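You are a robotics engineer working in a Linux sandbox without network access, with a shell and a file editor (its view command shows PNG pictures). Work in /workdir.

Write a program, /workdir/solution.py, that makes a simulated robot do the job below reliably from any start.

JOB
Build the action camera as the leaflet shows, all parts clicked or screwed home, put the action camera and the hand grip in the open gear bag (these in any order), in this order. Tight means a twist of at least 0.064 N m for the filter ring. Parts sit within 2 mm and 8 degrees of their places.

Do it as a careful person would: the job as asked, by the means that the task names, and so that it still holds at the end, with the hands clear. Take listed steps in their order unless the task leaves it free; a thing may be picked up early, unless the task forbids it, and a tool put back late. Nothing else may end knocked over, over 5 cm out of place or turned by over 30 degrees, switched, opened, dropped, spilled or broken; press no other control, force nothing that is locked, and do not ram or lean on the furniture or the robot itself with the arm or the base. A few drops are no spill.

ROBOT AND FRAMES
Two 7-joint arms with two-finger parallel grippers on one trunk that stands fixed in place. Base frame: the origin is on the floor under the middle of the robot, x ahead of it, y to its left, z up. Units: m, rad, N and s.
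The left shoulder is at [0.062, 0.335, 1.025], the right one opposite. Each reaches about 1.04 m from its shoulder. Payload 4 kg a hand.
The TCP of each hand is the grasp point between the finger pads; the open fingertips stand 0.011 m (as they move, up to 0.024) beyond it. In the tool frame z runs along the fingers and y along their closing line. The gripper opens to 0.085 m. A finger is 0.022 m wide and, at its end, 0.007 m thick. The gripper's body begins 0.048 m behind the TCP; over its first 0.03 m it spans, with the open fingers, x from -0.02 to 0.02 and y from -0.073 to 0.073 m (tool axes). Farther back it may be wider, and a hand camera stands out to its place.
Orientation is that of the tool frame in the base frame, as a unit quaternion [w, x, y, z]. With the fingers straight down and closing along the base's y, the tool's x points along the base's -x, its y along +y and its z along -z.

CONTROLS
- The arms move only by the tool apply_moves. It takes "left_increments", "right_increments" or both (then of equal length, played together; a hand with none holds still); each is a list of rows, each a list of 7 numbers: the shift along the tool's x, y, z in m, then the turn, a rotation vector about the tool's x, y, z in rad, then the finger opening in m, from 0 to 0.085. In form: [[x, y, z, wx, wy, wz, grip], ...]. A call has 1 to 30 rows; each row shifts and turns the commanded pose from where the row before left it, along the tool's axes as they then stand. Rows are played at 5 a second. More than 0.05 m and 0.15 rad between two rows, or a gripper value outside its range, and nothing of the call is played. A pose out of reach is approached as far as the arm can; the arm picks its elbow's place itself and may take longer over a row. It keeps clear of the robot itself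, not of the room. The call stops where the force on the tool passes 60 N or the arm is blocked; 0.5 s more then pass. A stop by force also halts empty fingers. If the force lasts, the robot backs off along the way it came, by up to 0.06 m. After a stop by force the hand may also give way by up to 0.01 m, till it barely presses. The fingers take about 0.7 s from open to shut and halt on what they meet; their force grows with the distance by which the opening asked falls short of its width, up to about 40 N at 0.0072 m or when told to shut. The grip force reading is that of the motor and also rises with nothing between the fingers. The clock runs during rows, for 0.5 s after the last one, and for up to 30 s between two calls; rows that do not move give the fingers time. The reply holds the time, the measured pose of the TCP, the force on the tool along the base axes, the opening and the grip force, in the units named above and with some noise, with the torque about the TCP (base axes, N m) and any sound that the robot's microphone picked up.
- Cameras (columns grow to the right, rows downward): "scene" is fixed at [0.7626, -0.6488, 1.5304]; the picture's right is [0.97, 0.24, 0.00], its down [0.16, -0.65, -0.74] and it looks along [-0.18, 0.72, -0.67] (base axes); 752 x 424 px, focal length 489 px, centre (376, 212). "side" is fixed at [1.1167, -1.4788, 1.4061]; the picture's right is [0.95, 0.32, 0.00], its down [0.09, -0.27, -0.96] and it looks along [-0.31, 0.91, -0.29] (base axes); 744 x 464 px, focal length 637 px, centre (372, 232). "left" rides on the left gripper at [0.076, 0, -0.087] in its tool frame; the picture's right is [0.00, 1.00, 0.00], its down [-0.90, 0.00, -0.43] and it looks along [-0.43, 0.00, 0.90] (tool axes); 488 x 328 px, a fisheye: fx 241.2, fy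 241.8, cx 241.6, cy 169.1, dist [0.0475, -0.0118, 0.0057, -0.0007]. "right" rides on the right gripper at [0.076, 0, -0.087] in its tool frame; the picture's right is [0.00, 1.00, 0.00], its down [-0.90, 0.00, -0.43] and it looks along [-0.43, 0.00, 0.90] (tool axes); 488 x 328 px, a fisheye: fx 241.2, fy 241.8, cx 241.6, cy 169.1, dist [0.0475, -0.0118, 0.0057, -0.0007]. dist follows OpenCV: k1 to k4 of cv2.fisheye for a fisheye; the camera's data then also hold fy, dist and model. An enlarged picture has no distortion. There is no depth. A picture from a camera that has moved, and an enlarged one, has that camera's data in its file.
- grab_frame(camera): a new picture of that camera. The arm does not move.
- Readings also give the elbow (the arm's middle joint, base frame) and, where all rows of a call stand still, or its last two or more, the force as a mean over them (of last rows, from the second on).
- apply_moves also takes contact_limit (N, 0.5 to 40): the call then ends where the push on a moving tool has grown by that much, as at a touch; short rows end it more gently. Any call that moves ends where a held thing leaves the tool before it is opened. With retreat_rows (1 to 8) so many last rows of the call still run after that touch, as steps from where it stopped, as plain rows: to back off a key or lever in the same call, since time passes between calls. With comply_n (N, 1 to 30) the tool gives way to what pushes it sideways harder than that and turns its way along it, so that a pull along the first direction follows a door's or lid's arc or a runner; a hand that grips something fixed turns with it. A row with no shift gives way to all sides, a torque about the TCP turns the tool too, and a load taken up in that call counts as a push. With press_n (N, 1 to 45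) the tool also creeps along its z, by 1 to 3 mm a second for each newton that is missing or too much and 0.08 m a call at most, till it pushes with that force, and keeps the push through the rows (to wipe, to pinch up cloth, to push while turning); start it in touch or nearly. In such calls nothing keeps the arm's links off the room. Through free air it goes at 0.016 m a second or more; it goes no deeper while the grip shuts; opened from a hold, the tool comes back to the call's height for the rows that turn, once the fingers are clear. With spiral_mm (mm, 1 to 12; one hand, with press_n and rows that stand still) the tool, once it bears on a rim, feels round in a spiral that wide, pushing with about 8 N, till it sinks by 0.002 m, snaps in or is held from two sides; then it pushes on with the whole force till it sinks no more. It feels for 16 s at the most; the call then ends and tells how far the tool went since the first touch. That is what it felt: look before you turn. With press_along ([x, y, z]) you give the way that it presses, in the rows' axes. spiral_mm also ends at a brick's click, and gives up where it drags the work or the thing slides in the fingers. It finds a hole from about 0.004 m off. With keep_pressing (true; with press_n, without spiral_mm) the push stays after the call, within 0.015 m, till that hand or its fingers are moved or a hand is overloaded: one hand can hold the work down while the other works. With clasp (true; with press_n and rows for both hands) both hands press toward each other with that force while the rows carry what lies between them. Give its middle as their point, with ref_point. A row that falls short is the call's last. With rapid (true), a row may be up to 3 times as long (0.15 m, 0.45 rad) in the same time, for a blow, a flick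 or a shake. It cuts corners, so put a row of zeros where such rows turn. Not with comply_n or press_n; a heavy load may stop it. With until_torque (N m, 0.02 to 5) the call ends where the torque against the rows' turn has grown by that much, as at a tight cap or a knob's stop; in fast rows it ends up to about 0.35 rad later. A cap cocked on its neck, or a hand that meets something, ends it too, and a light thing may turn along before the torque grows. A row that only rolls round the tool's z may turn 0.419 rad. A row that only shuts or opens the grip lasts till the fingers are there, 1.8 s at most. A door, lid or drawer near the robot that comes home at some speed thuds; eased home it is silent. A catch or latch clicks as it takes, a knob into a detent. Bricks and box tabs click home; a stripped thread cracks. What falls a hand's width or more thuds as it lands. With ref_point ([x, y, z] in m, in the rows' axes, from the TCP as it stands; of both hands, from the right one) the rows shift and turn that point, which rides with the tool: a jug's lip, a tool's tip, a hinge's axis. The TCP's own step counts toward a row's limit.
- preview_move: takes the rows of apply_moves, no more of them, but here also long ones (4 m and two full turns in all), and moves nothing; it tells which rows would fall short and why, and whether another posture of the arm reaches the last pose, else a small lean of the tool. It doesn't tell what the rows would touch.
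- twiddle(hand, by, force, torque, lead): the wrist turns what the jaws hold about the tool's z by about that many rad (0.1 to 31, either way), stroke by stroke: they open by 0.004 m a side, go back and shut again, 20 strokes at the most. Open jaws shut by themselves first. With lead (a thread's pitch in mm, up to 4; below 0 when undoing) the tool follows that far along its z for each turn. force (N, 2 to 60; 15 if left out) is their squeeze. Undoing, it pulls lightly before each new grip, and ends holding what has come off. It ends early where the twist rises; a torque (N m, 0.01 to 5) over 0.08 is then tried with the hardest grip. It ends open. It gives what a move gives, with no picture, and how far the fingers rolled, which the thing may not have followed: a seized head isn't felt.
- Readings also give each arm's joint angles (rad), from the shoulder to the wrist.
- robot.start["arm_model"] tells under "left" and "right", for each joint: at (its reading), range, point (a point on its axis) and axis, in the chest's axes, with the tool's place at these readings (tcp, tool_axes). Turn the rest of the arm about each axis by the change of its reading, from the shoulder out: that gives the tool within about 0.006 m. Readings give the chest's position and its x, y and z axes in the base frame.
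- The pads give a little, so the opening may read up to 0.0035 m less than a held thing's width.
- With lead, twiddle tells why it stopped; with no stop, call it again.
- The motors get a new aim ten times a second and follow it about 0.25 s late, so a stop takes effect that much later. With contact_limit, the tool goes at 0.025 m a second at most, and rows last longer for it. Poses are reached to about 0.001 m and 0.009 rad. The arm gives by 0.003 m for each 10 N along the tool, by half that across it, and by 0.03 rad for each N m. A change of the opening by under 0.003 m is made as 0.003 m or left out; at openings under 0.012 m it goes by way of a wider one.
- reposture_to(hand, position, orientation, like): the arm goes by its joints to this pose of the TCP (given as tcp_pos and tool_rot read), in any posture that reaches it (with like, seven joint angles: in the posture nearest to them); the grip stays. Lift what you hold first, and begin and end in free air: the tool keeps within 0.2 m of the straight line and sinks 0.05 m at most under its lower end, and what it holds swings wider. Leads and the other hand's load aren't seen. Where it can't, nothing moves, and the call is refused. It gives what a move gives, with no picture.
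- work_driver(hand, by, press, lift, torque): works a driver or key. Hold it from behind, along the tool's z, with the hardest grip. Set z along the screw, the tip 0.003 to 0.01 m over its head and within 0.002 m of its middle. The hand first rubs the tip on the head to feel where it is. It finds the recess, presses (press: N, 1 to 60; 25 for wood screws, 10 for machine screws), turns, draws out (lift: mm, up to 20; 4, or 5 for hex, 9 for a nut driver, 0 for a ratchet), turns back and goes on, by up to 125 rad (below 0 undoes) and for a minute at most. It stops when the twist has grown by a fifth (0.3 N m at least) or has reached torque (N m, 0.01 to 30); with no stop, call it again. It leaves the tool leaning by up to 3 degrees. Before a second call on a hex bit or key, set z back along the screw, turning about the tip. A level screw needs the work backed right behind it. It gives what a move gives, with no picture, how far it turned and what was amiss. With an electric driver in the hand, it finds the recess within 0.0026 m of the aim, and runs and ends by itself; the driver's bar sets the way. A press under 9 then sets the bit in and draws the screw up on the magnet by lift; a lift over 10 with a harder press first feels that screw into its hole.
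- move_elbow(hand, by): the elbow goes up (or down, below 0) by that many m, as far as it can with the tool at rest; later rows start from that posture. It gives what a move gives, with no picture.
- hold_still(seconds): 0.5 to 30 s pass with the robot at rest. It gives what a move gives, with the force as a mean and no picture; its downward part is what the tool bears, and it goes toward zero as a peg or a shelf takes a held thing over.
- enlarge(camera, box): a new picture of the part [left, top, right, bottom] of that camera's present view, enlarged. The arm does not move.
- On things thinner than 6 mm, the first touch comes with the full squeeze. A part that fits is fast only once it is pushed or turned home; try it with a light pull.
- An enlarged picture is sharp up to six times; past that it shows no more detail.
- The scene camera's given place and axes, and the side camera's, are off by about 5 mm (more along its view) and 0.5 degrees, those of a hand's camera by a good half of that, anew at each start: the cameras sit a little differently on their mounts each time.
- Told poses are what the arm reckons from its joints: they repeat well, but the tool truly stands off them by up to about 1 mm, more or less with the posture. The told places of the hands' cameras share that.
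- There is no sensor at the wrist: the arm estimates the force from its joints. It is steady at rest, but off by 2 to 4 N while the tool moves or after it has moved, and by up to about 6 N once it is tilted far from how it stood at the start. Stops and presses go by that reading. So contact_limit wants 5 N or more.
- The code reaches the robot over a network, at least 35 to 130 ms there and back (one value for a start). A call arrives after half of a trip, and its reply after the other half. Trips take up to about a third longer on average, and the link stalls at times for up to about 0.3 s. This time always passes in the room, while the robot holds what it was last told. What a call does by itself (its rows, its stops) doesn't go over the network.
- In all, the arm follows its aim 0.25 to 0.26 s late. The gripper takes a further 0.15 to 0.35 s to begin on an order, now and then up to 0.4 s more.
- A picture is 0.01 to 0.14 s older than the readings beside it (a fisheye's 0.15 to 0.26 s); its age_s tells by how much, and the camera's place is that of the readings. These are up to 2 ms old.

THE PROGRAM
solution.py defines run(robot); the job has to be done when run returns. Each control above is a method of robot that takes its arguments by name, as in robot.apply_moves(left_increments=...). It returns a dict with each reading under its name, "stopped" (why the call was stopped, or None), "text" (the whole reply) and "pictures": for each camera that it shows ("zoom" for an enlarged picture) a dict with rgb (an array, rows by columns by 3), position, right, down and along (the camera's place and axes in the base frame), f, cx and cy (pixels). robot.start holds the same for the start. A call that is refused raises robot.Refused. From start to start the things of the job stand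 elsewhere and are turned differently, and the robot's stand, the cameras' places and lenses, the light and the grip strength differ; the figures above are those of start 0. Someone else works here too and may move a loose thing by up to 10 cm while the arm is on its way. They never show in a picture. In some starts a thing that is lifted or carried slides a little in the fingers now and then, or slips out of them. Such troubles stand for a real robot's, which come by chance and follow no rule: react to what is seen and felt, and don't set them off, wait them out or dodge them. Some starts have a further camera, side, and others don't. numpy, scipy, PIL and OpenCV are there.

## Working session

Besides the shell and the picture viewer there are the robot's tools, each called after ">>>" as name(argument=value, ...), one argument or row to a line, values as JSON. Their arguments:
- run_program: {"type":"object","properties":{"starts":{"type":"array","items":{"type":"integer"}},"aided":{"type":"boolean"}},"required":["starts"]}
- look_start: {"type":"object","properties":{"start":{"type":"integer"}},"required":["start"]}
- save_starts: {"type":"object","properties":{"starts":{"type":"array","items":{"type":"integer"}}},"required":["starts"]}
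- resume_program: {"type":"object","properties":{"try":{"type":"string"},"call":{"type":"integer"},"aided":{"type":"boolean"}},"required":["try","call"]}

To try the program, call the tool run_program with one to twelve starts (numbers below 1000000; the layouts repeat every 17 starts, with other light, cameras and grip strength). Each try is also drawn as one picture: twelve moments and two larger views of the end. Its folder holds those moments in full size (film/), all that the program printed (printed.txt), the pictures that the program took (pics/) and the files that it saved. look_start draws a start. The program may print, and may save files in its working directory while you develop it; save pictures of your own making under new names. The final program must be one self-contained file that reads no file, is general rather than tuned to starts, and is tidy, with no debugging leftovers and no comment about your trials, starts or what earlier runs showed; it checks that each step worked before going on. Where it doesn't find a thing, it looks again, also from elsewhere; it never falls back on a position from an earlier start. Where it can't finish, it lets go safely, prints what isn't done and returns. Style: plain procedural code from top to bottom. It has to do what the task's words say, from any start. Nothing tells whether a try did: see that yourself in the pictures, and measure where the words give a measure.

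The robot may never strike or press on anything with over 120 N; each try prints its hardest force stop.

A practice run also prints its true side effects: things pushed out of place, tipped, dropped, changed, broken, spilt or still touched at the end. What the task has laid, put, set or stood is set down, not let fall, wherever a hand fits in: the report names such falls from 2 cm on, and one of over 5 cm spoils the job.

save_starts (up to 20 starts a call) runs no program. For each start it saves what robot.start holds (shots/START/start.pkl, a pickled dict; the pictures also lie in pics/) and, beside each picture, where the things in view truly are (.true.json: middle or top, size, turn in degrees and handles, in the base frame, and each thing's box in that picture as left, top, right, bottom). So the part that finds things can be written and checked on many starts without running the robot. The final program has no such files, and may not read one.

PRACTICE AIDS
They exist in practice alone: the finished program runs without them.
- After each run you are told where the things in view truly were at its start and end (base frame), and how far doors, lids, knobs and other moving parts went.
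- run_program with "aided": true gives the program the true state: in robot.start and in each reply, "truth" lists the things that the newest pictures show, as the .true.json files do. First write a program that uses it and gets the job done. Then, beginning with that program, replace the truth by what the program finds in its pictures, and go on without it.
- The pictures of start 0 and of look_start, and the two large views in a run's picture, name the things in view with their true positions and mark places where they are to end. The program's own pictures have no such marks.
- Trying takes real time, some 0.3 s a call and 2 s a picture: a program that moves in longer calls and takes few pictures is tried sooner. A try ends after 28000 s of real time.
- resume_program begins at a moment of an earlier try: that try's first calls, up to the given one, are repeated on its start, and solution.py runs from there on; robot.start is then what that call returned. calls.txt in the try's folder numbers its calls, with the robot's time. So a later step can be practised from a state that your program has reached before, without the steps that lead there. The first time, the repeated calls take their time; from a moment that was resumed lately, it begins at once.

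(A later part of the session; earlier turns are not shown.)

```bash
cd /workdir; cat src/i_plan.py
```

```text
# ---------------------------------------------------------------- planning a move
# A goal is a cost and a pose for the thing; a grasp is the tool's pose in the thing's frame.

# A thing's widths, first the one by which it is fitted; the height of the spot gripped, and how far the fingertips pass it.
GRIPS = {"body": ((47.9, 73.8), 7, 4), "memory card": ((2.0,), 17, 4), "battery": ((40.4, 15), 16, 3),
         "lens module": ((40.8, 36), 16, 3), "front cover": ((47.9, 73.8), 8, 4), "filter ring": ((28.8,), 5, 1.5),
         "lens cap": ((35.4,), 5, 2), "shutter cap": ((13.7,), 5, 2.5), "hand grip": ((33.6,), 88, 8)}
PITCHES = (0, 0.15, 0.3, 0.45, 0.6, 0.8, 1.0, np.pi / 2, 2.15, 2.35, 2.55)


def grasps(name, square_on):
    """The cost, width and pose of each grasp; with square_on, only those with which a part can be fitted."""
    widths, height, depth = GRIPS[name]
    if name == "body" and "front cover" in state["fitted"]:
        height = 26
    count = 12 if name in ROUND else 2 if square_on else 2 * len(widths)
    for k in range(count):
        second = k % len(widths) if count == 4 else 0
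        yaw = 2 * np.pi * k / count + (np.pi / 2 if name == "memory card" else 0)
        for pitch in {sign * pitch for pitch in PITCHES[:1 if square_on else None] for sign in (1, -1)}:
            # A slanted finger reaches lower with its corner.
            width, past = widths[second] * MM, (depth - 3 * abs(np.sin(2 * pitch))) * MM
            cost = 0.6 * min(abs(pitch), 0.5) + 0.3 * second
            grasp = shift(0, 0, height * MM) @ turn(0, 0, yaw) @ turn(0, pitch, 0) @ fingers_down(0) @ shift(0, 0, past - fingertip(width))
            yield cost, width, grasp
            if name == "body" and abs(pitch) in (0.8, 1.0):
                yield cost + 0.3, width, raised(grasp, 3.5 * MM)
            if name == "battery" and abs(pitch) > 0.9:
                yield cost + 2, width, grasp @ shift(0, 0, -6 * MM)
            if name == "shutter cap" and abs(pitch) == 0.8:
                yield cost - 0.1, width, raised(grasp, -2 * MM)
            if name in ROUND and abs(pitch) > 2:
                yield cost + 0.5, width, raised(grasp, -3 * MM)
            if name == "hand grip" and abs(pitch) == np.pi / 2:
                yield from ((cost + 1, width, raised(grasp, drop)) for drop in (-0.038, -0.074))
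    if name == "memory card" and not square_on:
        yield from card_pinches()


def card_pinches():
    """The grasps of a card that lies on its face: by two edges, with the pads' lower corners, as yet 3 mm too high."""
    for k, width in enumerate((32 * MM, 24 * MM) * 2):
        for side, (cost, pitch), yaw in product((0, np.pi), ((1, 0.8), (2, 0.6), (4, 1.0)), (0, np.pi)):
            corner = shift(0, 0, 12 * MM) @ turn(0, 0, side) @ turn(k * np.pi / 2, 0, 0) @ shift(6.8 * MM, 0, 7 * MM)
            yield cost, width, corner @ turn(0, pitch, 0) @ shift(6.1 * MM, 0, fingertip(width) - 4.9 * MM) @ fingers_down(yaw)


def opening_for(width):
    return round(min(width + 11 * MM, OPEN), 4)


def maps_without(*names):
    heights = relief(*names)
    return [grown(heights, margin * MM) for margin in (10, 6, 2)]


def effort(hand, tool, width, maps):
    """The cost of having the hand there: for its strain, and for each margin that it doesn't keep."""
    cost = max(strain(hand, tool), strain(hand, raised(tool, 0.04)))
    if cost == np.inf:
        return cost
    points = hand_points(width, opening_for(width))
    for heights, penalty in zip(maps, (0.4, 0.8, np.inf)):
        if headroom(tool, points, heights) > MM:
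            break
        cost += penalty
    return cost


def choose(name, goals, square_on=False, without=None):
    """The best hand, width, grasp and goal for moving a thing, or None."""
    maps = maps_without(name, without)
    picks = [(cost + 0.2 * (hand != state["hand"]) + effort(hand, state["at"][name] @ grasp, width, maps), hand, width, grasp)
             for hand in HANDS for cost, width, grasp in grasps(name, square_on)]
    least, best = np.inf, None
    for pick_cost, hand, width, grasp in sorted(picks, key=lambda pick: pick[0]):
        for goal_cost, goal in sorted(goals, key=lambda goal: goal[0]):
            if pick_cost + goal_cost >= least:
                break
            cost = pick_cost + goal_cost + effort(hand, goal @ grasp, width, maps)
            if cost < least:
                least, best = cost, (hand, width, grasp, goal)
    return best


def spot_costs(name, without=None):
    """Cell by cell, how bad a place it is for setting the thing down."""
    heights, floor = relief(name, without), ground()
    radius = 1.2 * radius_of(name) if name != "hand grip" else 0.018
    level = room(~table_top() | (cv2.morphologyEx(floor, cv2.MORPH_GRADIENT, np.ones((3, 3))) > MM)) - radius
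    clear = room((heights > floor + MM) | (floor > TABLE + 0.02)) - radius
    from_tall = room(heights > TABLE + 0.07)
    reach = sum((np.linalg.norm(GRID - SHOULDER[hand][:2], axis=2) - 0.6).clip(0) for hand in HANDS)
    cost = 40 * (0.025 - level).clip(0) + 40 * (0.035 - clear).clip(0) + 30 * (0.11 - from_tall).clip(0) + 8 * reach
    cost += 20 * (0.09 - clear).clip(0) if name == "hand grip" else 0.7 * (floor < TABLE + MM)
    return np.where((level > 5 * MM) & (clear > 8 * MM), cost, np.inf)


def upright_spots(name):
    """Goals for standing a thing on a free and level spot."""
    floor, here = ground(), held_pose() if state["held"] else state["at"][name]
    costs, goals = spot_costs(name) + 2 * np.linalg.norm(GRID - here[:2, 3], axis=2), []
    while len(goals) < 8 * 12 and costs.min() < np.inf:
        cell = np.unravel_index(costs.argmin(), costs.shape)
        for yaw in np.arange(12) * np.pi / 6:
            goal = shift(*GRID[cell], floor[cell]) @ turn(0, 0, yaw)
            # The cover fits one way round only, and the wrist can't always make the half turn.
            askew = 1 - goal[:3, 0] @ state["at"].get("body", goal)[:3, 0] if name == "front cover" else 0
            goals.append((costs[cell] + askew, goal))
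        costs[np.linalg.norm(GRID - GRID[cell], axis=2) < 0.04] = np.inf
    return goals


def free_spots(name, without=None):
    """Goals for setting a thing aside: upright if it can be, else lying such that it can be stood up next.
    The card seldom stands by itself, and goes back into its holder."""
    spots, maps, points = upright_spots(name), maps_without(name, without), points_of(state["shapes"][name])
    if name == "memory card":
        goals = [(0, raised(state["at"]["holder"], 3 * MM) @ turn(0, 0, yaw)) for yaw in (0, np.pi)]
    else:
        goals = spots + [(cost + 5, raised(goal, 4 * MM)) for cost, goal in spots]
    if (held_pose() if state["held"] else state["at"][name])[2, 2] > 0.9:
        return goals
    righting = [(cost, hand, width, grasp) for hand in HANDS for cost, width, grasp in grasps(name, False)
                if -0.85 < grasp[2, 2] < -0.5 and any(effort(hand, goal @ grasp, width, maps) < np.inf for _, goal in goals)]
    for (spot_cost, spot), rest in product(spots, rests(name)[1:]):
        if headroom(spot @ rest, points, maps[0]) > -2 * MM:
            costs = [cost + effort(hand, spot @ rest @ grasp, width, maps) for cost, hand, width, grasp in righting]
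            goals += [(spot_cost + 10 + min([*costs, 20]), spot @ rest @ turn(0, 0, spin))
                      for spin in np.arange(12 if name in ROUND else 1) * np.pi / 6]
    return goals + [(cost + 25, goal) for cost, goal in spots if name == "memory card"]


def obstacle(name, goals_without, spared, square_on=False):
    """The nearest loose thing without which there would be a way to move this one."""
    others = [other for other in LOOSE if other in state["at"] and other not in (name, "memory card", *spared, *state["packed"])]
    others.sort(key=lambda other: np.linalg.norm(state["at"][other][:3, 3] - state["at"][name][:3, 3]))
    return next((other for other in others if choose(name, goals_without(other), square_on, other)), None)
```

```bash
cd /workdir; cat src/j_handle.py
```

```text
# ---------------------------------------------------------------- picking up and setting down

def way_out(tool):
    """The direction in which the open fingers leave a thing: as near to upward as their faces allow."""
    return unit(UP - tool[2, 1] * tool[:3, 1])


def backed_off(tool, distance):
    return shift(distance * way_out(tool)) @ tool


def inspect(name):
    return measure(name, photograph(middle_of(placed(name)), radius_of(name) + 0.014))


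def pick(name, hand, width, grasp):
    """Takes the thing up; returns False, with nothing touched, if the last look doesn't show it."""
    use(hand)
    travel(backed_off(state["at"][name] @ grasp, 0.035), opening_for(width))
    if not inspect(name):
        return False
    tool = state["at"][name] @ grasp
    straight(backed_off(tool, 0.028))
    if straight(backed_off(tool, 3 * MM), 5 * MM, contact_limit=8):
        raise Mishap(f"the fingers met something on the way to the {name}")
    settle(tool)
    if name == "memory card" and width > 0.02:
        set_fingers(width + 6 * MM)
        straight(raised(tool, -8 * MM), MM, contact_limit=5)
    set_fingers(0)
    if abs(reading("gripper_width") - width) > min(3.5 * MM, width / 2):
        raise Mishap(f"the fingers missed the {name}")
    x, _, z = (inverse(tcp()) @ tool)[:3, 3]
    state.update(held=name, width=width, grip=shift(x, 0, z) @ inverse(grasp))
    pose = state["at"].pop(name)
    if name == "memory card" and "holder" not in state["at"]:
        state["at"]["holder"], state["shapes"][name] = pose, SHAPES[name]
    straight(raised(aim(), 0.016), 5 * MM)
    return True


def release():
    state["at"][state["held"]], state["held"] = held_pose(), None
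    set_fingers(opening_for(state["width"]))
    straight(backed_off(aim(), 0.035), 0.01)


def look_at_load():
    name = state["held"]
    return photograph(carry(held_pose(), middle_of(state["shapes"][name])), radius_of(name) + 0.014)


def put_back(seat):
    """Lowers the card into its holder, feeling for the slot from side to side, and lets it go."""
    for sidestep in (0, 0, 1.2, -1.2, 2.4, -2.4, 3.6, -3.6):
        picture = look_at_load()
        measure_grip(picture)
        measure("holder", past_load(picture))
        tool = state["at"]["holder"] @ shift(sidestep * MM, 0, 0) @ seat @ inverse(state["grip"])
        settle(raised(tool, 9 * MM), 0.5 * MM)
        straight(tool, 2 * MM, contact_limit=5)
        if (held_pose() - state["at"]["holder"])[2, 3] < 6 * MM:
            return release()
        straight(raised(aim(), 7 * MM))
    raise Mishap("the memory card doesn't go into its holder")


def set_down(goal, rise=0.016):
    """Lowers the held thing to the goal till it bears, and lets it go."""
    name = state["held"]
    travel(within_reach(raised(goal, rise) @ inverse(state["grip"])))
    if name == "memory card" and np.linalg.norm((goal - state["at"]["holder"])[:3, 3]) < 5 * MM:
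        return put_back(inverse(state["at"]["holder"]) @ goal)
    measure_grip(look_at_load())
    tool = goal @ inverse(state["grip"])
    settle(within_reach(raised(tool, rise - 4 * MM)))
    idle = push()
    for _ in range(2):
        if not straight(tool, 5 * MM, contact_limit=6):
            straight(raised(tool, -0.025), 2 * MM, contact_limit=6)
        if held_pose()[2, 3] < goal[2, 3] + 4 * MM:
            ease_off(idle)
            release()
            if not inspect(name):
                locate(name)
            return
        straight(raised(aim(), 5 * MM))
    raise Mishap(f"the {name} met something on its way down")


def tip_out(name):
    """Tips the body and jerks it back, so that the part falls out that lies too deep in it to be gripped."""
    tips = [turn(angle * axis) for angle in (1.6, 1.8) for axis in np.vstack([np.eye(3)[:2], -np.eye(3)[:2]])]
    tips = [raised(tip, height - carry(tip, points_of(SHAPES["body"]))[:, 2].min()) for tip in tips for height in (0.008, 0.02)]
    del state["at"][name]
    goals = [(cost + 40 * tip[2, 3] + 10 * tip[2, 2], spot @ tip) for cost, spot in upright_spots("body") for tip in tips]
    choice = choose("body", goals)
    if choice and pick("body", *choice[:3]):
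        tool, mouth = choice[3] @ inverse(state["grip"]), carry(choice[3], 0.025 * UP)
        travel(tool)
        follow([shift(-0.03 * choice[3][:3, 2]) @ tool] * 3)
        state["at"][name] = shift(*mouth[:2], ground()[cells_of(mouth)])


def put_aside(name, spared=()):
    """Moves a thing to a free spot, after whatever is in the way of that."""
    for _ in range(3):
        locate(name)
        goals = free_spots(name)
        choice = choose(name, goals)
        if not choice:
            if name == "memory card" and (abs(carry(inverse(state["at"]["body"]), middle_of(placed(name)))) < (0.034, 0.021, 1)).all():
                tip_out(name)
                raise Mishap(f"the {name} had fallen into the body")
            other = obstacle(name, lambda other: free_spots(name, other), spared)
            if not other:
                break
            put_aside(other, (name, *spared))
        elif pick(name, *choice[:3]):
            return set_down(choice[3])
    raise Mishap(f"the {name} can't be got at")


def fetch(name, goals_for, square_on=False):
    """Picks a thing up so that it can go to one of its goals, and returns that goal.
    Where there is no such way, the thing or what hinders it is first set down elsewhere."""
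    for _ in range(5):
        locate(name)
        goals = goals_for(name)
        choice = choose(name, goals, square_on)
        if not choice:
            other = obstacle(name, lambda other: goals, (), square_on) if state["at"][name][2, 2] > 0.7 else None
            put_aside(other or (name if "holder" in state["at"] else "body"), (name,))
        elif pick(name, *choice[:3]):
            return choice[3]
    raise Mishap(f"the {name} can't be got at")
```

```bash
cd /workdir; cat src/k_build.py src/l_job.py; cat dev/layer.py dev/build.sh
```

```text
# ---------------------------------------------------------------- building

# The leaflet's order. For each part, in mm from the body's foot: its place along the body, its height when home,
# the height from which on it has to be in line, and that below which it has found its way in.
SEATS = {"memory card": (SLOT_X, 4, 13.5, 8), "battery": (BATTERY_X, 4, 14, 8), "lens module": (LENS_X, 4, 14, 12.5),
         "front cover": (0, 14, 28.5, 20), "filter ring": (LENS_X, 31.2, 40.5, 37), "lens cap": (LENS_X, 35, 41.5, 39),
         "shutter cap": (POST_X, 32, 36.5, 35.5)}
# For the parts that snap in, in mm: the height of the face that is pressed, and the opening of the fingers on it.
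SNAPS = {"lens module": (24, 26), "front cover": (17, 30), "lens cap": (10, 0), "shutter cap": (9, 0)}
# Where to aim, along the tool's x and y in mm, as long as a part bears on a rim.
SIDESTEPS = ((0, 0), (0, 0), (0, 0.4), (0, -0.4), (0.5, 0), (-0.5, 0), (0, 0), (0.4, 0.6), (-0.4, -0.6), (-0.4, 0.6), (0.4, -0.6))


def seats(name):
    x, z = SEATS[name][:2]
    count = 12 if name in ROUND else SAME.get(name, 1)
    return [(0, state["at"]["body"] @ shift(x * MM, 0, z * MM) @ turn(0, 0, 2 * np.pi * k / count)) for k in range(count)]


def place_body(part):
    """Sees to it that the body stands level, with room about it for taking the part, where both arms work well."""
    for slack in (2.5 if state["fitted"] else 0.8, 2.5, np.inf):
        body, costs = state["at"]["body"], -grown(-spot_costs("body", part), 8 * MM)
        if body[2, 2] > 0.999 and costs[cells_of(body[:3, 3])] <= costs.min() + slack:
            return
        put_aside("body")


def height_in_body():
    return (inverse(state["at"]["body"]) @ held_pose())[2, 3] / MM


def tool_for(seat, height, x=0, y=0):
    """The tool pose that holds the part over its seat at this height, and aside along the tool's x and y, all in mm."""
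    return state["at"]["body"] @ raised(seat, height * MM - seat[2, 3]) @ inverse(state["grip"]) @ shift(x * MM, y * MM, 0)


def press(*forces):
    """Presses along the fingers with one force after the other, till something snaps."""
    for force in forces:
        if not state["snapped"]:
            follow([aim()] * 6, press_n=force)


def measure_both(picture, reach=4 * MM, sure=None):
    """Corrects the places of the held part and of the body; tells whether the body shows."""
    if not measure_grip(picture):
        raise Mishap(f"the {state['held']} isn't to be seen in the fingers")
    return (sure and measure("body", past_load(picture), sure=sure)) or measure("body", past_load(picture), reach)


def hover(name, seat):
    """Brings the held part near its seat, with the body in view, and measures both."""
    for _ in range(3):
        if strain(state["hand"], tool_for(seat, 56)) == np.inf:
            break
        travel(tool_for(seat, 56, -radius_of(name) / MM - 15))
        if measure_both(photograph((held_pose()[:3, 3] + middle_of(placed("body"))) / 2, radius_of(name) / 2 + 0.05), 8 * MM):
            return
        locate("body")
    raise Mishap("the body isn't where it was seen")


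def hook_cover(side):
    """Lowers one long wall of the cover beside the parts, draws the body along by it, and so levels the cover over them."""
    wall = shift(0, side * 21.1 * MM, 0)
    steps = ((-0.8, 1.6, 31, 0.12), (-0.8, 1.6, 25.5, 0.12), (-0.8, -1, 25.5, 0.12), (-0.8, -2, 25.5, 0), (0, -1.5, 25.5, 0))
    tools = [state["at"]["body"] @ shift(x * MM, side * y * MM, z * MM) @ wall @ turn(-side * tilt, 0, 0) @ inverse(state["grip"] @ wall)
             for x, y, z, tilt in steps]
    settle(tools[0])
    if follow([pose for a, b in zip(tools, tools[1:]) for pose in between(state["hand"], a, b, 2 * MM, 0.025)], contact_limit=8):
        return False
    state["at"]["body"] = state["at"]["body"] @ shift(0, -side * 1.5 * MM, 0)
    return True


def insert(name, seat):
    """Lines the held part up with its seat, given in the body's frame, pushes it in and lets it go."""
    _, home, entry, inside_at = SEATS[name]
    hover(name, seat)
    straight(tool_for(seat, 56))
    if straight(tool_for(seat, entry + 4), 5 * MM, contact_limit=8):
        raise Mishap(f"the {name} met something on its way down")
    state["snapped"] = False
    for attempt, sidestep in enumerate(SIDESTEPS[:6 if name in ROUND else None]):
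        if not measure_both(photograph((held_pose()[:3, 3] + middle_of(placed("body"))) / 2, 0.046), sure=0.5 * MM):
            raise Mishap("the body isn't where it was seen")
        idle = push()
        if name != "front cover":
            settle(tool_for(seat, entry + 2, *sidestep), (0.35 if name == "memory card" else 0.6) * MM)
        if name != "front cover" or hook_cover((-1) ** attempt):
            straight(tool_for(seat, home - 3, *sidestep), 2 * MM, contact_limit=6)
            press(10)
        if height_in_body() < inside_at:
            if name in SNAPS:
                press(18)
            ease_off(idle)
            return release()
        ease_off(idle)
        straight(raised(aim(), (entry + 4 - height_in_body()) * MM), 5 * MM)
        settle(tool_for(seat, entry + 4))
    if name in ROUND:
        # It looks much the same from both ends, and must be upside down.
        recover()
        state["at"][name] = overturned(name, state["at"][name])
        state["felt"].append(name)
    raise Mishap(f"the {name} doesn't go in")


def over_seat(name, opening, tips, roll=None):
    """The tool pose with its fingertips so many mm above the fitted part's foot, at the least strain or at this roll."""
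    seat = state["at"]["body"] @ state["fitted"][name]
    place = shift(*seat[:2, 3], seat[2, 3] + tips * MM + fingertip(opening))
    if roll is not None:
        x, y, _ = place[:3, 3] - SHOULDER[state["hand"]]
        return place @ fingers_down(np.arctan2(y, x) + np.pi + roll)
    yaws = np.arctan2(seat[1, 0], seat[0, 0]) + np.arange(0, 2 * np.pi, np.pi / 6 if name in ROUND else np.pi)
    return min((place @ fingers_down(yaw) for yaw in yaws), key=lambda tool: strain(state["hand"], tool))


def dress_body(name, gap):
    """Lets the body's shape show the part last put in, so many mm above its home."""
    part = moved(raised(state["fitted"][name], gap * MM), SHAPES[name])
    state["shapes"]["body"] = exposed(joined(state["bare"], part, overlap=0))


def gap_of(name):
    """How many mm the part last put in stands above its home; where it isn't there, it counts as loose again."""
    picture, seat, bare = photograph(middle_of(placed("body")), 0.052), state["fitted"][name], state["bare"]
    # The body is sought with the part at home, and without all that the part may hide wherever it stands.
    swept = [solid for gap in (0, 7) for solid in moved(raised(seat, gap * MM), SHAPES[name])["solids"]]
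    state["shapes"]["body"] = exposed(dict(bare, solids=bare["solids"] + swept))
    sightings = [sighting("body", picture, 8 * MM)]
    dress_body(name, 0)
    body, share = max(*sightings, sighting("body", picture, 8 * MM), key=lambda sighting: sighting[1])
    if share < FOUND:
        raise Mishap("the body isn't where it was seen")
    state["at"]["body"], seat = body, body @ seat
    doubt = np.array([0.4 * MM, 0.4 * MM, 2 * MM, 0.01, 0.01, 0.01])
    # The card has play in its slot.
    leans = np.linspace(-0.1, 0.1, 5) if name == "memory card" else [0]
    fits = [refine(SHAPES[name], raised(seat, gap * MM) @ turn(0, lean, 0), picture, doubt, moved(body, bare)["solids"])
            for gap in np.arange(0, 9, 1.5) for lean in leans]
    pose, share = max(fits, key=lambda fit: fit[1] - 0.02 * abs(fit[0] - seat)[2, 3] / MM)
    if share < FOUND:
        del state["fitted"][name]
        state["shapes"]["body"], state["at"][name] = bare, seat
        raise Mishap(f"the {name} isn't in its place")
    gap = (pose - seat)[2, 3] / MM
    dress_body(name, max(gap, 0))
    return gap


def snap_home(name):
    """Presses the part down with the fingertips till it has snapped in."""
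    face, opening = SNAPS[name][0], SNAPS[name][1] * MM
    for attempt in range(4):
        gap = gap_of(name)
        if gap < (1.2 if state["snapped"] else 0.6 if attempt else -np.inf):
            return
        state["snapped"] = False
        travel(over_seat(name, opening, face + gap + 16), opening)
        straight(over_seat(name, opening, face - 4), 3 * MM, contact_limit=6)
        press(18, 26, 33, 39, 45)
        state["opening"] = opening_for(GRIPS[name][0][0] * MM)
        straight(raised(aim(), 0.04), 0.01)
    raise Mishap(f"the {name} doesn't snap in")


def body_turn(picture, most):
    """How far the body has turned clockwise about the lens, up to most; its place is corrected."""
    before, shape = state["at"]["body"], state["shapes"]["body"]
    lens = shift(LENS_X * MM, 0, 0)
    starts = np.array([shift(x, y, 0) @ before @ lens @ turn(0, 0, -angle) @ inverse(lens)
                       for angle in np.arange(-0.1, most + 0.1, 0.05) for x, y in square(4 * MM, 2 * MM)])
    state["at"]["body"] = search(shape, starts, [picture], 2 * MM, FLAT * 0.1, 6)[0]
    if not measure("body", picture, 2 * MM):
        raise Mishap("the body isn't where it was seen")
    return -rotvec_of(inverse(before) @ state["at"]["body"])[2]


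def twist(name, strokes):
    """Grips the ring anew and turns it stroke by stroke; tells whether it took the body round with it.
    The hand presses meanwhile, so that the body holds still up to well over the twist that is asked for."""
    width, roll = GRIPS[name][0][0] * MM, sum(strokes) / 2
    travel(over_seat(name, width, 35, roll), opening_for(width))
    gap_of(name)
    tool = over_seat(name, width, 5.5, roll)
    straight(raised(tool, 0.02))
    if straight(raised(tool, 3 * MM), 5 * MM, contact_limit=8):
        raise Mishap(f"the fingers met something on the way to the {name}")
    settle(tool)
    idle, state["snapped"] = push(), False
    set_fingers(0)
    if abs(reading("gripper_width") - width) > 3.5 * MM:
        raise Mishap(f"the fingers missed the {name}")
    press(15)
    for stroke in strokes:
        follow([aim() @ turn(0, 0, angle) for angle in np.linspace(0, stroke, 13)[1:]], press_n=15)
        turned = body_turn(photograph(middle_of(placed("body")), 0.055), stroke) > 0.15
        if turned:
            break
    ease_off(idle)
    set_fingers(opening_for(width))
    straight(raised(aim(), 0.03), 0.01)
    return turned


def screw_home(name):
    """Screws the ring down. A short stroke proves it tight: there the fingertips can't have slid down to rub on the cover."""
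    for _ in range(9):
        if twist(name, [1.7] * 3) and twist(name, [0.6]) and gap_of(name) < 1.2:
            return
    raise Mishap(f"the {name} doesn't screw down")


def fit(name):
    """Puts a part in its place, unless it is there already, and makes it fast."""
    locate("body")
    if name in state["fitted"]:
        travel(over_seat(name, OPEN, 50), OPEN)
    else:
        place_body(name)
        goal = fetch(name, seats, square_on=True)
        seat = inverse(state["at"]["body"]) @ goal
        insert(name, seat)
        del state["at"][name]
        state["fitted"][name], state["bare"] = seat, state["shapes"]["body"]
        dress_body(name, 0)
    if name in SNAPS:
        snap_home(name)
    elif name == "filter ring":
        screw_home(name)
    elif gap_of(name) > 1.8:
        raise Mishap(f"the {name} doesn't sit in its place")
    dress_body(name, 0)


# ---------------------------------------------------------------- packing

def locate_bag():
    picture = look_at("bag", 0.36, 0.17)
    known = state["at"]["bag"]
    starts = spread("bag", np.eye(4), known[:2, 3] + square(0.12, 0.015), np.full(GRID.shape[:2], TABLE), 0.15)
    pose, score = search(SHAPES["bag"], starts, [masked(picture, solids_but("bag", *state["packed"]), 2 * MM)], 0.008, FLAT * 0.3, finest=0.6 * MM)
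    if score < 0.05:
        raise Mishap("the bag isn't where it was seen")
    state["at"].update({name: shift((pose - known)[:3, 3]) @ state["at"][name] for name in state["packed"]}, bag=pose)


def bag_spots(name):
    """Goals on the bag's floor: for the camera across its middle, for the hand grip beside that."""
    bag, heights = state["at"]["bag"], grown(relief(name), 6 * MM)
    if name == "body":
        places = [(x, y, z, side * np.pi / 2) for x in (-6, 0, 6) for y in (-6, 0, 6) for z in (0, 6, 12) for side in (1, -1)]
    else:
        places = [(x, y, z, 0) for x in (-52, -46, 46, 52) for y in (-12, 0, 12) for z in (0, 4, 8)]
    goals = [(0.25 * z + 0.02 * abs(y), bag @ shift(x * MM, y * MM, (z + 1) * MM) @ turn(0, 0, yaw)) for x, y, z, yaw in places]
    return [(cost, goal) for cost, goal in goals if headroom(goal, points_of(state["shapes"][name]), heights) > -2 * MM]


def in_bag(name):
    points = carry(inverse(state["at"]["bag"]), points_of(placed(name)))
    return (abs(points) < (0.083, 0.058, 0.122)).all()


def pack(name):
    locate_bag()
    if name in state["at"] and in_bag(name):
        locate(name)
    if name not in state["at"] or not in_bag(name):
        set_down(fetch(name, bag_spots), 0.14)
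        straight(within_reach(raised(aim(), 0.085)))
        straight(shift(-0.17 * backward()) @ aim())
    if not in_bag(name):
        raise Mishap(f"the {name} isn't in the bag")
    state["packed"].append(name)


# ---------------------------------------------------------------- the job

def recover():
    """Frees the hand and lifts it clear."""
    if state["held"]:
        straight(raised(aim(), 0.02))
        if not measure_grip(look_at_load()):
            # It hangs askew, and perhaps lower.
            state["grip"] = shift(0, 0, 0.018) @ state["grip"]
        hand, maps, options = state["hand"], maps_without(), []
        for cost, goal in free_spots(state["held"]):
            tool = goal @ inverse(state["grip"])
            options.append((min(cost + effort(hand, tool, state["width"], maps), 50 + strain(hand, tool)), goal))
        cost, goal = min(options, key=lambda option: option[0], default=(np.inf, None))
        set_down(goal if cost < np.inf else lowered_load())
    elif tcp()[2, 3] < TABLE + 0.2:
        set_fingers(min(reading("gripper_width") + 0.01, OPEN))
        straight(raised(aim(), 0.04))


def run(robot):
    state.update(robot=robot, reading=robot.start, opening=OPEN, held=None, snapped=False, at={}, tint={},
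                 aim={}, offset={}, calibrated=[], felt=[], fitted={}, packed=[], mount={hand: MOUNT for hand in HANDS},
                 shapes=dict(SHAPES, **{"memory card": CARD_IN_HOLDER}))
    for hand in reversed(HANDS):
        state["hand"] = hand
        state["aim"][hand] = tcp()
        state["offset"][hand] = (told_camera(robot.start["pictures"][hand]) @ inverse(MOUNT) - tcp())[:3, 3]
    use("right")
    work(robot, [(fit, name) for name in SEATS] + [(pack, "body"), (pack, "hand grip")])


def work(robot, steps):
    mishaps, mapped = 0, False
    while steps and mishaps < 6:
        step, name = steps[0]
        try:
            if not mapped:
                recover()
                survey()
            step(name)
            steps, mishaps, mapped = steps[1:], 0, True
        except (Mishap, robot.Refused) as mishap:
            print(f"{name}: {mishap}")
            mishaps, mapped = mishaps + 1, False
    try:
        if steps:
            recover()
        travel(parking(), OPEN)
    except (Mishap, robot.Refused) as mishap:
        print(mishap)
    print("not done: " + ", ".join(f"{step.__name__} the {name}" for step, name in steps) if steps else "done")


# ================================================================ development only
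import resource, pickle, time, sys, traceback
np.set_printoptions(precision=2, suppress=True, linewidth=200)
DEV = dict(calls=0, pics=0, fits=[], meta=[], truth={}, depth=0)
LOGF = open('log.txt', 'w')
TRUE = {'body': 'action camera', 'battery': 'camera battery'}
def log(*a):
    print(f"[{DEV['calls']}] {state['reading']['time']:.0f}s" + ' ' * DEV['depth'], *a, file=LOGF, flush=True)
def brief(v):
    if isinstance(v, np.ndarray) and v.shape == (4, 4):
        return f"<{v[0,3]*1e3:.1f},{v[1,3]*1e3:.1f},{v[2,3]*1e3:.1f} y{np.degrees(np.arctan2(v[1,0],v[0,0])):.1f} t{np.degrees(np.arccos(min(abs(v[2,2]),1))):.1f}>"
    if isinstance(v, dict): return f"pic{v.get('n')}"
    if isinstance(v, (list, tuple)): return '[' + ','.join(brief(x) for x in v[:4]) + ']'
    if isinstance(v, (float, np.floating)): return f"{v:.3f}"
    return getattr(v, '__name__', str(v))[:40]
_ask = ask
def ask(method, **arguments):
    DEV['calls'] += 1
    try: r = _ask(method, **arguments)
    except state['robot'].Refused as e:
        log('REFUSED', method, e); raise
    if 'left_tcp_pos' in r:
        j = np.array(reading('joint angles')); DEV.setdefault('joints', []).append((DEV['calls'], state['hand'], j, tcp()))
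        if abs(j[4]) > 1.4 or j[5] < 0.3 or abs(j[6]) > 2.7 or method == 'reposture_to': log('JOINTS', method, state['hand'], j, np.array(posture(state['hand'], tcp())))
    for t in r.get('truth') or []:
        old = DEV['truth'].get(t['name']); DEV['truth'][t['name']] = t
        if old and np.linalg.norm(np.subtract(old['centre'], t['centre'])) > 0.006 and t['name'] not in [TRUE.get(n, n) for n in (state['held'], *state['fitted'])]:
            log('TRUTH moved', t['name'], old['centre'], '->', t['centre'], t.get('yaw'), t.get('tilt'))
    extra = [l[:160] for l in r['text'].split('\n') if l and not l.startswith(('left_', 'right_', 'chest', 'time', 'right joints')) and 'as much as was asked' not in l and 'joints allow' not in l]
    if method != 'enlarge' and extra: log('TEXT', extra)
    if 'press_n' in arguments or 'contact_limit' in arguments:
        log('press %s' % arguments['press_n'] if 'press_n' in arguments else 'guard' + (' STOP' if r['stopped'] else ''), brief(tcp()), 'F', reading('ft_force'), 'Tz', reading('ft_torque')[2], 'w', reading('gripper_width'),
            'in body %s' % ((inverse(state['at']['body']) @ held_pose())[:3, 3] * 1e3) if state['held'] and 'body' in state['at'] else '')
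    return r
_photograph = photograph
def photograph(*a):
    p = _photograph(*a); DEV['pics'] += 1; p['n'] = DEV['pics']
    DEV['meta'].append(dict({k: p[k] for k in ('n', 'hand', 'tool', 'f', 'centre')}, w=reading('gripper_width'), tint=state['tint'].get(p['hand']), truth=dict(DEV['truth']),
        state={k: (dict(v) if isinstance(v, dict) else list(v) if isinstance(v, list) else v) for k, v in state.items() if k not in ('robot', 'reading')}))
    return p
_refine = refine
def refine(shape, pose, picture, doubt, others=()):
    out, share = _refine(shape, pose, picture, doubt, others)
    DEV['fits'].append(dict(n=picture['n'], by=sys._getframe(1).f_code.co_name, shape=shape, pose=out, start=pose, share=share, tool=picture['tool'], blinds=[*picture['blinds'], *others], mount=state['mount'][picture['hand']]))
    DEV.setdefault('shares', []).append(round(float(share), 2))
    return out, share
def traced(name):
    f = globals()[name]
    def g(*a, **k):
        big = name in ('fit', 'pack', 'survey', 'put_aside', 'insert', 'screw_home', 'set_down', 'recover', 'pick', 'put_back')
        if name in ('fit', 'pack'):
            pickle.dump(({k: v for k, v in state.items() if k not in ('robot', 'reading')}), open(f"state_{DEV['calls']}.pkl", 'wb'))
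        if big: log('>', name, *[brief(x) for x in a]); DEV['depth'] += 1
        c0 = DEV['calls']; DEV['shares'] = []; t0 = time.process_time()
        before = state['grip'] if name == 'measure_grip' else state['at'].get(a[0]) if name == 'measure' else None
        try: r = f(*a, **k)
        except Mishap as m:
            if big: log('MISHAP', m)
            raise
        finally: DEV['depth'] -= big
        note = ''
        if name == 'measure_grip':
            d = state['grip'] @ inverse(before); note = f"d={(state['grip']-before)[:3,3]*1e3} r={np.degrees(rotvec_of(d))}"
        if name == 'measure': note = brief(state['at'][a[0]]) + f" d={(state['at'][a[0]]-before)[:3,3]*1e3}"
        if name == 'locate':
            t = DEV['truth'].get(TRUE.get(a[0], a[0])); note = brief(state['at'][a[0]]) + (f" true {t['centre']} {t['yaw']} {t['tilt']}" if t else '')
        if name == 'locate_bag': note = brief(state['at']['bag']) + str(DEV['truth'].get('open gear bag', {}).get('centre'))
        if name == 'survey': note = ' '.join(f"{n}{brief(p)}" for n, p in state['at'].items())
        if name == 'calibrate':
            e = inverse(MOUNT) @ state['mount'][state['hand']]; note = f"{e[:3,3]*1e3} {np.degrees(rotvec_of(e))}"
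        if name == 'settle':
            e = inverse(a[0]) @ tcp(); log('settle', (e[:3, 3] * 1e3).round(2), np.degrees(rotvec_of(e)).round(2), 'calls', DEV['calls'] - c0); return r
        if not big or name == 'survey': log(name, *[brief(x) for x in a[:1 if name == 'sits' else 2]], '=', brief(r) if r is not None else '', note, DEV['shares'] or '', f"{time.process_time()-t0:.1f}s")
        return r
    g.__name__ = name; globals()[name] = g
for _n in ('fit', 'pack', 'survey', 'put_aside', 'insert', 'screw_home', 'set_down', 'recover', 'pick', 'locate', 'locate_bag', 'measure', 'measure_grip', 'gap_of', 'twist', 'hook_cover', 'body_turn', 'calibrate', 'find_part', 'find_furniture', 'settle', 'put_back'): traced(_n)
_pick, _follow, RND = pick, follow, np.random.default_rng()
def pick(name, *a):
    r = _pick(name, *a)
    if r and INJECT and DEV.get('slips', 0) < 3 and RND.random() < INJECT.get(name, INJECT['*']) * 0.3 ** DEV.get('slips ' + name, 0):
        DEV['slip'] = 1 if RND.random() < 0.85 else 2
    else: DEV['slip'] = 0
    return r
def follow(poses, **o):
    if state['held'] and DEV.get('slip') and not o and (len(poses) > 7 or (DEV['slip'] == 1 and sys._getframe(2).f_code.co_name == 'insert')):
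        DEV['slip'] -= 1
        if not DEV['slip']:
            name = state['held']; k = int(RND.integers(1, max(len(poses) - 3, 2)))
            DEV['slips'] = DEV.get('slips', 0) + 1; DEV['slips ' + name] = DEV.get('slips ' + name, 0) + 1
            _follow(poses[:k])
            log('INJECT', name, k, len(poses), brief(held_pose())); print('INJECT', name, brief(held_pose()))
            state['opening'] = opening_for(state['width']); play([aim()] * 3 + list(poses[k:k + 2]))
            state['opening'] = 0; play([aim()] * 4); check_hold()
            raise Mishap(f"the {name} has shifted in the fingers")
    return _follow(poses, **o)
_run, _work = run, work
def work(robot, steps): _work(robot, steps[:STEPS])
def run(robot):
    try:
        if RESUME:
            state.update(pickle.load(open(RESUME, 'rb')), robot=robot, reading=robot.start)
            robot.start['pictures'] = {h: dict(cx=241.6, cy=169.1, f=241.2, dist=[0.0475], rgb=np.zeros((328, 488, 3))) for h in HANDS}
            state.setdefault('felt', [])
            if not state['fitted']: state['shapes']['body'] = SHAPES['body']
            ask('hold_still', seconds=0.5)
            steps = [(fit, n) for n in SEATS if n not in state['fitted']] + [(pack, n) for n in ('body', 'hand grip') if n not in state['packed']]
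            real = survey
            globals().update(survey=lambda: globals().update(survey=real))
            work(robot, steps[:STEPS])
        else: _run(robot)
    except Exception:
        print(traceback.format_exc()[-1500:])
    finally:
        pickle.dump((DEV['meta'], DEV['fits']), open('fits.pkl', 'wb')); pickle.dump(DEV.get('joints'), open('joints.pkl', 'wb')); print('calls', DEV['calls'], 'pics', DEV['pics'], 'time', state['reading']['time'], 'cpu %.0f' % time.process_time(), 'rss', resource.getrusage(resource.RUSAGE_SELF).ru_maxrss // 1024)
cd /workdir
if [ "$1" = final ]; then cat src/[a-z]_*.py > solution.py; else cat src/[a-z]_*.py dev/layer.py > solution.py; echo "RESUME = '$1'" >> solution.py; echo "STEPS = ${STEPS:-None}" >> solution.py; echo "INJECT = ${INJECT:-None}" >> solution.py; fi
python3 -m py_compile solution.py && wc -l solution.py
```

```bash
cd /workdir; cat src/d_fit.py src/e_search.py src/f_find.py
```

```text
# ---------------------------------------------------------------- fitting shapes to pictures

def camera_of(picture):
    return picture["tool"] @ state["mount"][picture["hand"]]


def pixels(picture, points):
    """Pixel places of points given in the camera's frame."""
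    return points[..., :2] / np.maximum(points[..., 2:], 1e-3) * picture["f"] + picture["centre"]


def inside(picture, places, margin=0):
    size = picture["image"].shape[1::-1]
    return ((places > margin) & (places < np.subtract(size, 1 + margin))).all(-1)


def edge_offsets(picture, places, normals, blur):
    """Offset along each normal to the sharp edges near it, and the trust in that offset."""
    steps = np.arange(-int(2.5 * blur) - 7, int(2.5 * blur) + 8)
    lines = places[:, None] + steps[:, None] * normals[:, None]
    tangents = normals[:, None, ::-1] * (1, -1)
    profile = sum(cv2.remap(picture["image"], (lines + k * tangents).astype(np.float32), None, cv2.INTER_LINEAR,
                            borderMode=cv2.BORDER_REPLICATE) for k in (-3, -1.5, 0, 1.5, 3)) / 5
    slope = profile[:, 2:] - profile[:, :-2]
    steep = np.linalg.norm(slope, axis=2)
    here, before, after = steep[:, 4:-4], steep[:, 3:-5], steep[:, 5:-3]
    # A shadow's border is as steep a few pixels to both sides; a thing's edge isn't.
    sharp = (here - np.minimum(steep[:, :-8], steep[:, 8:]) * 1.3) / (profile[:, 5:-5].mean(2) + 25)
    strength = np.where((here >= before) & (here > after), np.clip((sharp - 0.02) / 0.1, 0, 1), 0)
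    place = steps[5:-5] + 0.5 * (before - after) / np.minimum(before + after - 2 * here, -1e-6)
    weight = strength * np.exp(-0.5 * (np.where(strength > 0, place, 0) / blur) ** 2)
    total = weight.sum(1)
    return (weight * place).sum(1) / (total + 1e-9), np.minimum(total, 1)


def edge_terms(shape, pose, picture, blur, others=()):
    """Normal equations for a small move of the shape in its own frame, and the trust in each edge."""
    camera = camera_of(picture)
    view = inverse(camera) @ pose
    edges = visible_edges(shape, inverse(view)[:3, 3])
    world = carry(pose, edges[:, :3])
    edges = edges[~hidden(world, camera[:3, 3], [*others, *picture["blinds"]], 0.5 * MM)]
    edges = edges[inside(picture, pixels(picture, carry(view, edges[:, :3])), 4)]
    if not len(edges):
        return np.zeros((6, 6)), np.zeros(6), np.zeros(0)
    points = carry(view, edges[:, :3])
    places = pixels(picture, points)
    along = pixels(picture, carry(view, edges[:, :3] + MM * edges[:, 3:6])) - places
    normals = unit(along)[:, ::-1] * (1, -1)
    offsets, trust = edge_offsets(picture, places, normals, blur)
    scale = picture["f"] / points[:, 2:]
    push = np.c_[normals, -(normals * points[:, :2]).sum(1) / points[:, 2]] * scale @ view[:3, :3]
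    slopes = np.c_[push, np.cross(edges[:, :3], push)]
    # Edges seen end-on crowd their samples together and count for less.
    weight = trust * np.linalg.norm(along, axis=1) / (scale[:, 0] * MM) / (4 * blur**2)
    return slopes.T * weight @ slopes, slopes.T * weight @ offsets, trust


def motion(step):
    return shift(step[:3]) @ turn(step[3:])


def adjoint(pose):
    """Takes a small move given in a frame at pose to the same move in the outer frame."""
    spin = pose[:3, :3]
    return np.block([[spin, np.cross(pose[:3, 3], spin.T).T], [np.zeros((3, 3)), spin]])


def refine(shape, pose, picture, doubt, others=()):
    """The pose fitted to the picture's edges, and the share of its edges that show there.
    doubt tells how far it may be from the given pose, along and about the base axes."""
    expected = pose
    for blur in (2, 1.5, 1.5, 1, 1, 1):
        normal, pull, trust = edge_terms(shape, pose, picture, blur, others)
        axes = np.kron(np.eye(2), pose[:3, :3]) / doubt[:, None]
        off = np.r_[pose[:3, 3] - expected[:3, 3], rotvec_of(pose @ inverse(expected))] / doubt
        pose = pose @ motion(np.linalg.solve(normal + axes.T @ axes, pull - axes.T @ off))
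    return pose, trust.sum() / max(len(trust), 25)


# ---------------------------------------------------------------- searching pictures for shapes

BINS = 12


def sharp_edges(image):
    """Mask of the sharp edges in a picture, and the direction across each."""
    dx, dy = cv2.Sobel(image, -1, 1, 0, scale=0.25), cv2.Sobel(image, -1, 0, 1, scale=0.25)
    xx, xy, yy = (cv2.GaussianBlur((a * b).sum(2), (0, 0), 0.8) for a, b in ((dx, dx), (dx, dy), (dy, dy)))
    angle = 0.5 * np.arctan2(2 * xy, xx - yy)
    steep = np.linalg.norm(dx * np.cos(angle)[..., None] + dy * np.sin(angle)[..., None], axis=2)
    rows, columns = np.indices(steep.shape, np.float32)
    beside = {k: cv2.remap(steep, columns + k * np.cos(angle), rows + k * np.sin(angle), cv2.INTER_LINEAR)
              for k in (-4, -1, 1, 4)}
    rise = steep - 1.3 * np.minimum(beside[-4], beside[4])
    mask = (steep >= np.maximum(beside[-1], beside[1])) & (rise > 0.05 * (image.mean(2) + 25))
    mask &= steep > 2.5 * np.percentile(steep, 30)
    _, labels, stats, _ = cv2.connectedComponentsWithStats(mask.astype(np.uint8))
    return mask & (stats[labels, cv2.CC_STAT_AREA] >= 8), angle


def edge_distances(picture):
    """For each edge direction, how many pixels away the nearest such edge is."""
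    if "distances" not in picture:
        mask, angle = sharp_edges(picture["image"])
        picture["distances"] = np.array([
            cv2.distanceTransform((~mask | (np.cos(2 * (angle - np.pi * k / BINS)) < 0.8)).astype(np.uint8), cv2.DIST_L2, 3)
            for k in range(BINS)])
    return picture["distances"]


def colour_maps(picture):
    """For each colour, how well each pixel agrees with it."""
    if "colours" not in picture:
        image = picture["image"] + 8
        value = picture["image"].max(2)
        features = (np.log(image[..., 0] / image[..., 1]), np.log(image[..., 2] / image[..., 1]), value / np.percentile(value, 85))
        picture["colours"] = np.array([
            np.clip(1 - sum(np.maximum(np.maximum(low - feature, feature - high), 0) / softness
                            for feature, (low, high), softness in zip(features, ranges, (0.06, 0.06, 0.15))), 0, 1)
            for ranges in COLOURS.values()], np.float32)
    return picture["colours"]


def thinned(samples, count):
    return samples[np.random.default_rng(0).permutation(len(samples))[:count]].astype(np.float32)


def look_up(picture, maps, layer, views, points):
    """Values of the maps where the points fall in each view, and whether they fall inside."""
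    height, width = maps.shape[1:]
    x, y, z = (views[:, k, :3] @ points.T + views[:, k, 3:] for k in range(3))
    z = np.maximum(z, np.float32(0.01))
    scale = np.float32(picture["f"]) / z
    column, row = ((v * scale + np.float32(c + 0.5)).astype(np.int32) for v, c in zip((x, y), picture["centre"]))
    within = (column >= 0) & (column < width) & (row >= 0) & (row < height)
    index = (layer(x / z, y / z) * height + row) * width + column
    return maps.take(index, mode="clip"), within & picture["free"].take(row * width + column, mode="clip"), scale


def edge_match(edges, views, eyes, picture, tolerance):
    a, b = (eyes @ edges[:, k:k + 3].T > (edges[:, :3] * edges[:, k:k + 3]).sum(1) for k in (6, 9))
    dx, dy, dz = (views[:, k, :3] @ edges[:, 3:6].T for k in range(3))

    def direction(x, y):
        return np.rint(np.arctan2(x * dz - dx, dy - y * dz) * np.float32(BINS / np.pi)).astype(np.int32) % BINS

    distance, within, scale = look_up(picture, edge_distances(picture), direction, views, edges[:, :3])
    closeness = 1 / (1 + np.minimum(distance / (scale * np.float32(tolerance) + 0.7), 10) ** 2)
    seen = within & ((a != b) | (a & (edges[:, 12] == 0)))
    return ((closeness - np.float32(0.35)) * seen).sum(1) / (edges[:, 12] == 0).sum()


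def paint_match(paint, views, eyes, picture):
    agreement, within, _ = look_up(picture, colour_maps(picture), lambda x, y: paint[:, 6].astype(np.int32), views, paint[:, :3])
    seen = within & (eyes @ paint[:, 3:6].T > (paint[:, :3] * paint[:, 3:6]).sum(1))
    return ((agreement - np.float32(0.4)) * seen).mean(1)


def match(shape, poses, pictures, tolerance, count):
    """How well the edges and colours of the shape at each pose agree with the pictures."""
    edges, paint = thinned(shape["edges"], count), thinned(shape["paint"], count // 2)
    score = np.zeros(len(poses))
    for picture in pictures:
        for chunk in np.array_split(np.arange(len(poses)), len(poses) * count // 100000 + 1):
            views = (inverse(camera_of(picture)) @ poses[chunk]).astype(np.float32)
            eyes = -(views[:, None, :3, 3] @ views[:, :3, :3])[:, 0]
            score[chunk] += edge_match(edges, views, eyes, picture, tolerance) + 0.5 * paint_match(paint, views, eyes, picture)
    return score


def nudged(poses, steps, middle):
    """The poses shifted, and turned about the shape's middle, along the outer frame's axes."""
    spin = Rotation.from_rotvec(steps[:, 3:]).as_matrix()
    result = poses.copy()
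    result[:, :3, :3] = spin @ poses[:, :3, :3]
    result[:, :3, 3] += steps[:, :3] + (poses[:, :3, :3] - result[:, :3, :3]) @ middle
    return result


def search(shape, starts, pictures, tolerance, limits, keep=12, finest=0.3 * MM):
    """Breeds the starts, each within the limits, toward the pose that matches best; returns it and its score."""
    points, middle = shape["edges"][:, :3], middle_of(shape)
    radius = np.linalg.norm(points - middle, axis=1).mean()
    probes = np.c_[thinned(points, 8), np.ones(8)].T
    random = np.random.default_rng(0)
    parent, steps = np.arange(len(starts)), np.zeros((len(starts), 6))
    while True:
        poses = nudged(starts[parent], steps, middle)
        score = match(shape, poses, pictures, tolerance, int(np.clip(30 * radius / tolerance, 150, 400)))
        if tolerance < finest:
            return poses[score.argmax()], score.max()
        places, best = poses[:, :3] @ probes, []
        while len(best) < keep and score.max() > -np.inf:
            best.append(score.argmax())
            score[np.linalg.norm(places - places[best[-1]], axis=1).mean(1) < 1.5 * tolerance] = -np.inf
        brood = np.repeat(best, (240 / np.sqrt(1 + np.arange(len(best)))).astype(int))
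        jitter = random.normal(size=(len(brood), 6)) * random.uniform(0.3, 1.3, (len(brood), 1))
        jitter *= tolerance * np.array([1, 1, 1.5, 1.5 / radius, 1.5 / radius, 1 / radius])
        parent = parent[np.r_[best, brood]]
        steps = np.vstack([steps[best], np.clip(steps[brood] + jitter, -limits, limits)])
        tolerance *= 0.78


# ---------------------------------------------------------------- the map of the table

CELL = 2 * MM
CORNER = np.array([0.1, -0.6])
GRID = CORNER + CELL * np.dstack(np.mgrid[:550, :620])
FLAT = np.array([1.0, 1.0, 0.0, 0.0, 0.0, 1.0])


def cells_of(points):
    cells = np.rint((points[..., :2] - CORNER) / CELL).astype(int).clip(0, np.subtract(GRID.shape[:2], 1))
    return cells[..., 0], cells[..., 1]


def placed(name):
    return moved(state["at"][name], state["shapes"][name])


def relief(*left_out):
    """Height of the table and of all that stands on it, cell by cell."""
    heights = np.full(GRID.shape[:2], TABLE, np.float32)
    for name in set(state["at"]) - set(left_out):
        shape = placed(name)
        window = tuple(slice(max(cells.min() - 4, 0), cells.max() + 5) for cells in cells_of(shape["edges"]))
        sky = np.insert(GRID[window].reshape(-1, 2), 2, TABLE + 1, axis=1)
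        for planes in shape["solids"]:
            enter, leave = crossing(sky, -UP, planes)
            heights[window] = np.maximum(heights[window], np.where(enter < leave, TABLE + 1 - enter, 0).reshape(GRID[window].shape[:2]))
    return heights


def ground():
    """The relief of the furniture alone."""
    return relief(*LOOSE, "holder")


def table_top():
    """The cells that are surely table: those between the feet of the furniture."""
    feet = np.vstack([placed(name)["edges"][:, :3] for name in FURNITURE if name in state["at"]])
    feet = np.transpose(cells_of(feet[feet[:, 2] < TABLE + 0.01]))[:, ::-1].astype(np.int32)
    return cv2.fillConvexPoly(np.zeros(GRID.shape[:2], np.uint8), cv2.convexHull(feet), 1) > 0


def room(blocked):
    return cv2.distanceTransform(np.uint8(~blocked), cv2.DIST_L2, 5) * CELL


def masked(picture, solids, margin):
    """The picture with the pixels left out that show these solids."""
    camera = camera_of(picture)
    height, width = picture["free"].shape
    places = np.dstack(np.meshgrid(np.arange(1.5, width, 4), np.arange(1.5, height, 4)))
    far = carry(camera, np.insert((places.reshape(-1, 2) - picture["centre"]) / picture["f"], 2, 1, axis=1))
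    covered = hidden(far, camera[:3, 3], solids, margin).reshape(places.shape[:2]).astype(np.uint8)
    return dict(picture, free=picture["free"] & (cv2.resize(covered, (width, height), interpolation=cv2.INTER_NEAREST) == 0))


def rests(name):
    """The ways a thing can lie on a level top with its middle over the origin, the upright one first."""
    sides = [(0, 1, 0), (1, 0, 0), (0, -1, 0), (-1, 0, 0)][:1 if name in ROUND else 4 // SAME.get(name, 1)]
    shape, poses = state["shapes"][name], [np.eye(4)]
    for tumble in np.pi / 2 * np.array(sides + [(0, 2, 0)] * (name == "battery")):
        tumbled = moved(turn(tumble), shape)
        poses.append(shift(*-middle_of(tumbled)[:2], -tumbled["edges"][:, 2].min()) @ turn(tumble))
    return poses


def overturned(name, pose):
    return pose @ shift(2 * middle_of(SHAPES[name])) @ turn(np.pi, 0, 0)


def spread(name, rest, places, heights, yaw_step):
    """Poses of a thing that rests at each of the places, turned every way."""
    upright = rest[2, 2] > 0.9
    span = yaw_step if upright and name in ROUND else 2 * np.pi / (SAME.get(name, 1) if upright else 1)
    poses = np.tile([turn(0, 0, yaw) @ rest for yaw in np.arange(0, span - 1e-6, yaw_step)], (len(places), 1, 1, 1))
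    poses[:, :, :3, 3] += np.c_[places, heights[cells_of(places)]][:, None]
    return poses.reshape(-1, 4, 4)


def square(half, step):
    count = int(round(half / step))
    return np.mgrid[-count:count + 1, -count:count + 1].reshape(2, -1).T * step


def blobs(colour, size, pictures, heights, count):
    """The places where a patch of this colour and size stands out most from what is around."""
    points = np.dstack([GRID, heights + 0.6 * size])[::2, ::2].astype(np.float32)
    evidence = np.zeros(points.shape[:2], np.float32)
    for picture in pictures:
        view = inverse(camera_of(picture))[None].astype(np.float32)
        agreement, within, _ = look_up(picture, colour_maps(picture), lambda x, y: colour, view, points.reshape(-1, 3))
        evidence += (agreement * within).reshape(evidence.shape)
    smooth = cv2.GaussianBlur(evidence, (0, 0), size / CELL / 6)
    xx, xy, yy = (cv2.Sobel(smooth, -1, 2 - k, k) for k in range(3))
    contrast = -(xx + yy) - 0.7 * np.hypot(xx - yy, 2 * xy)
    peaks = (contrast >= cv2.dilate(contrast, np.ones((5, 5)))) & (heights[::2, ::2] < TABLE + 0.06)
    return points[peaks][np.argsort(-contrast[peaks])[:count], :2]


def with_mapped(name, starts):
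    return np.vstack([starts, [state["at"].get(name, starts[0])]])


def find_furniture(name, pictures):
    """Pose of the board, the leaflet or the bag."""
    places = np.array([0.6, 0.0]) + square(0.42, 0.03)
    starts = spread(name, np.eye(4), places, np.full(GRID.shape[:2], TABLE), 0.2)
    return search(SHAPES[name], with_mapped(name, starts), pictures, 0.015, FLAT * 0.3, finest=1.2 * MM)


def find_part(name, pictures):
    """Pose of a part that may lie anywhere, good to a few mm."""
    shape, heights = state["shapes"][name] if name == "body" else SHAPES[name], relief(name)
    size = np.sort(np.ptp(shape["edges"][:, :3], axis=0))[1]
    shares = np.bincount(shape["paint"][:, 6].astype(int)) / len(shape["paint"])
    peaks = np.vstack([blobs(colour, size, pictures, heights, 7) for colour in np.flatnonzero(shares > 0.12)])
    places = (peaks[:, None] + square(0.012, 0.006)).reshape(-1, 2)
    starts = np.vstack([spread(name, rest, places, heights, 0.35) for rest in rests(name)])
    return search(state["shapes"][name], with_mapped(name, starts), pictures, 0.004, FLAT * 0.3, finest=0.8 * MM)
```

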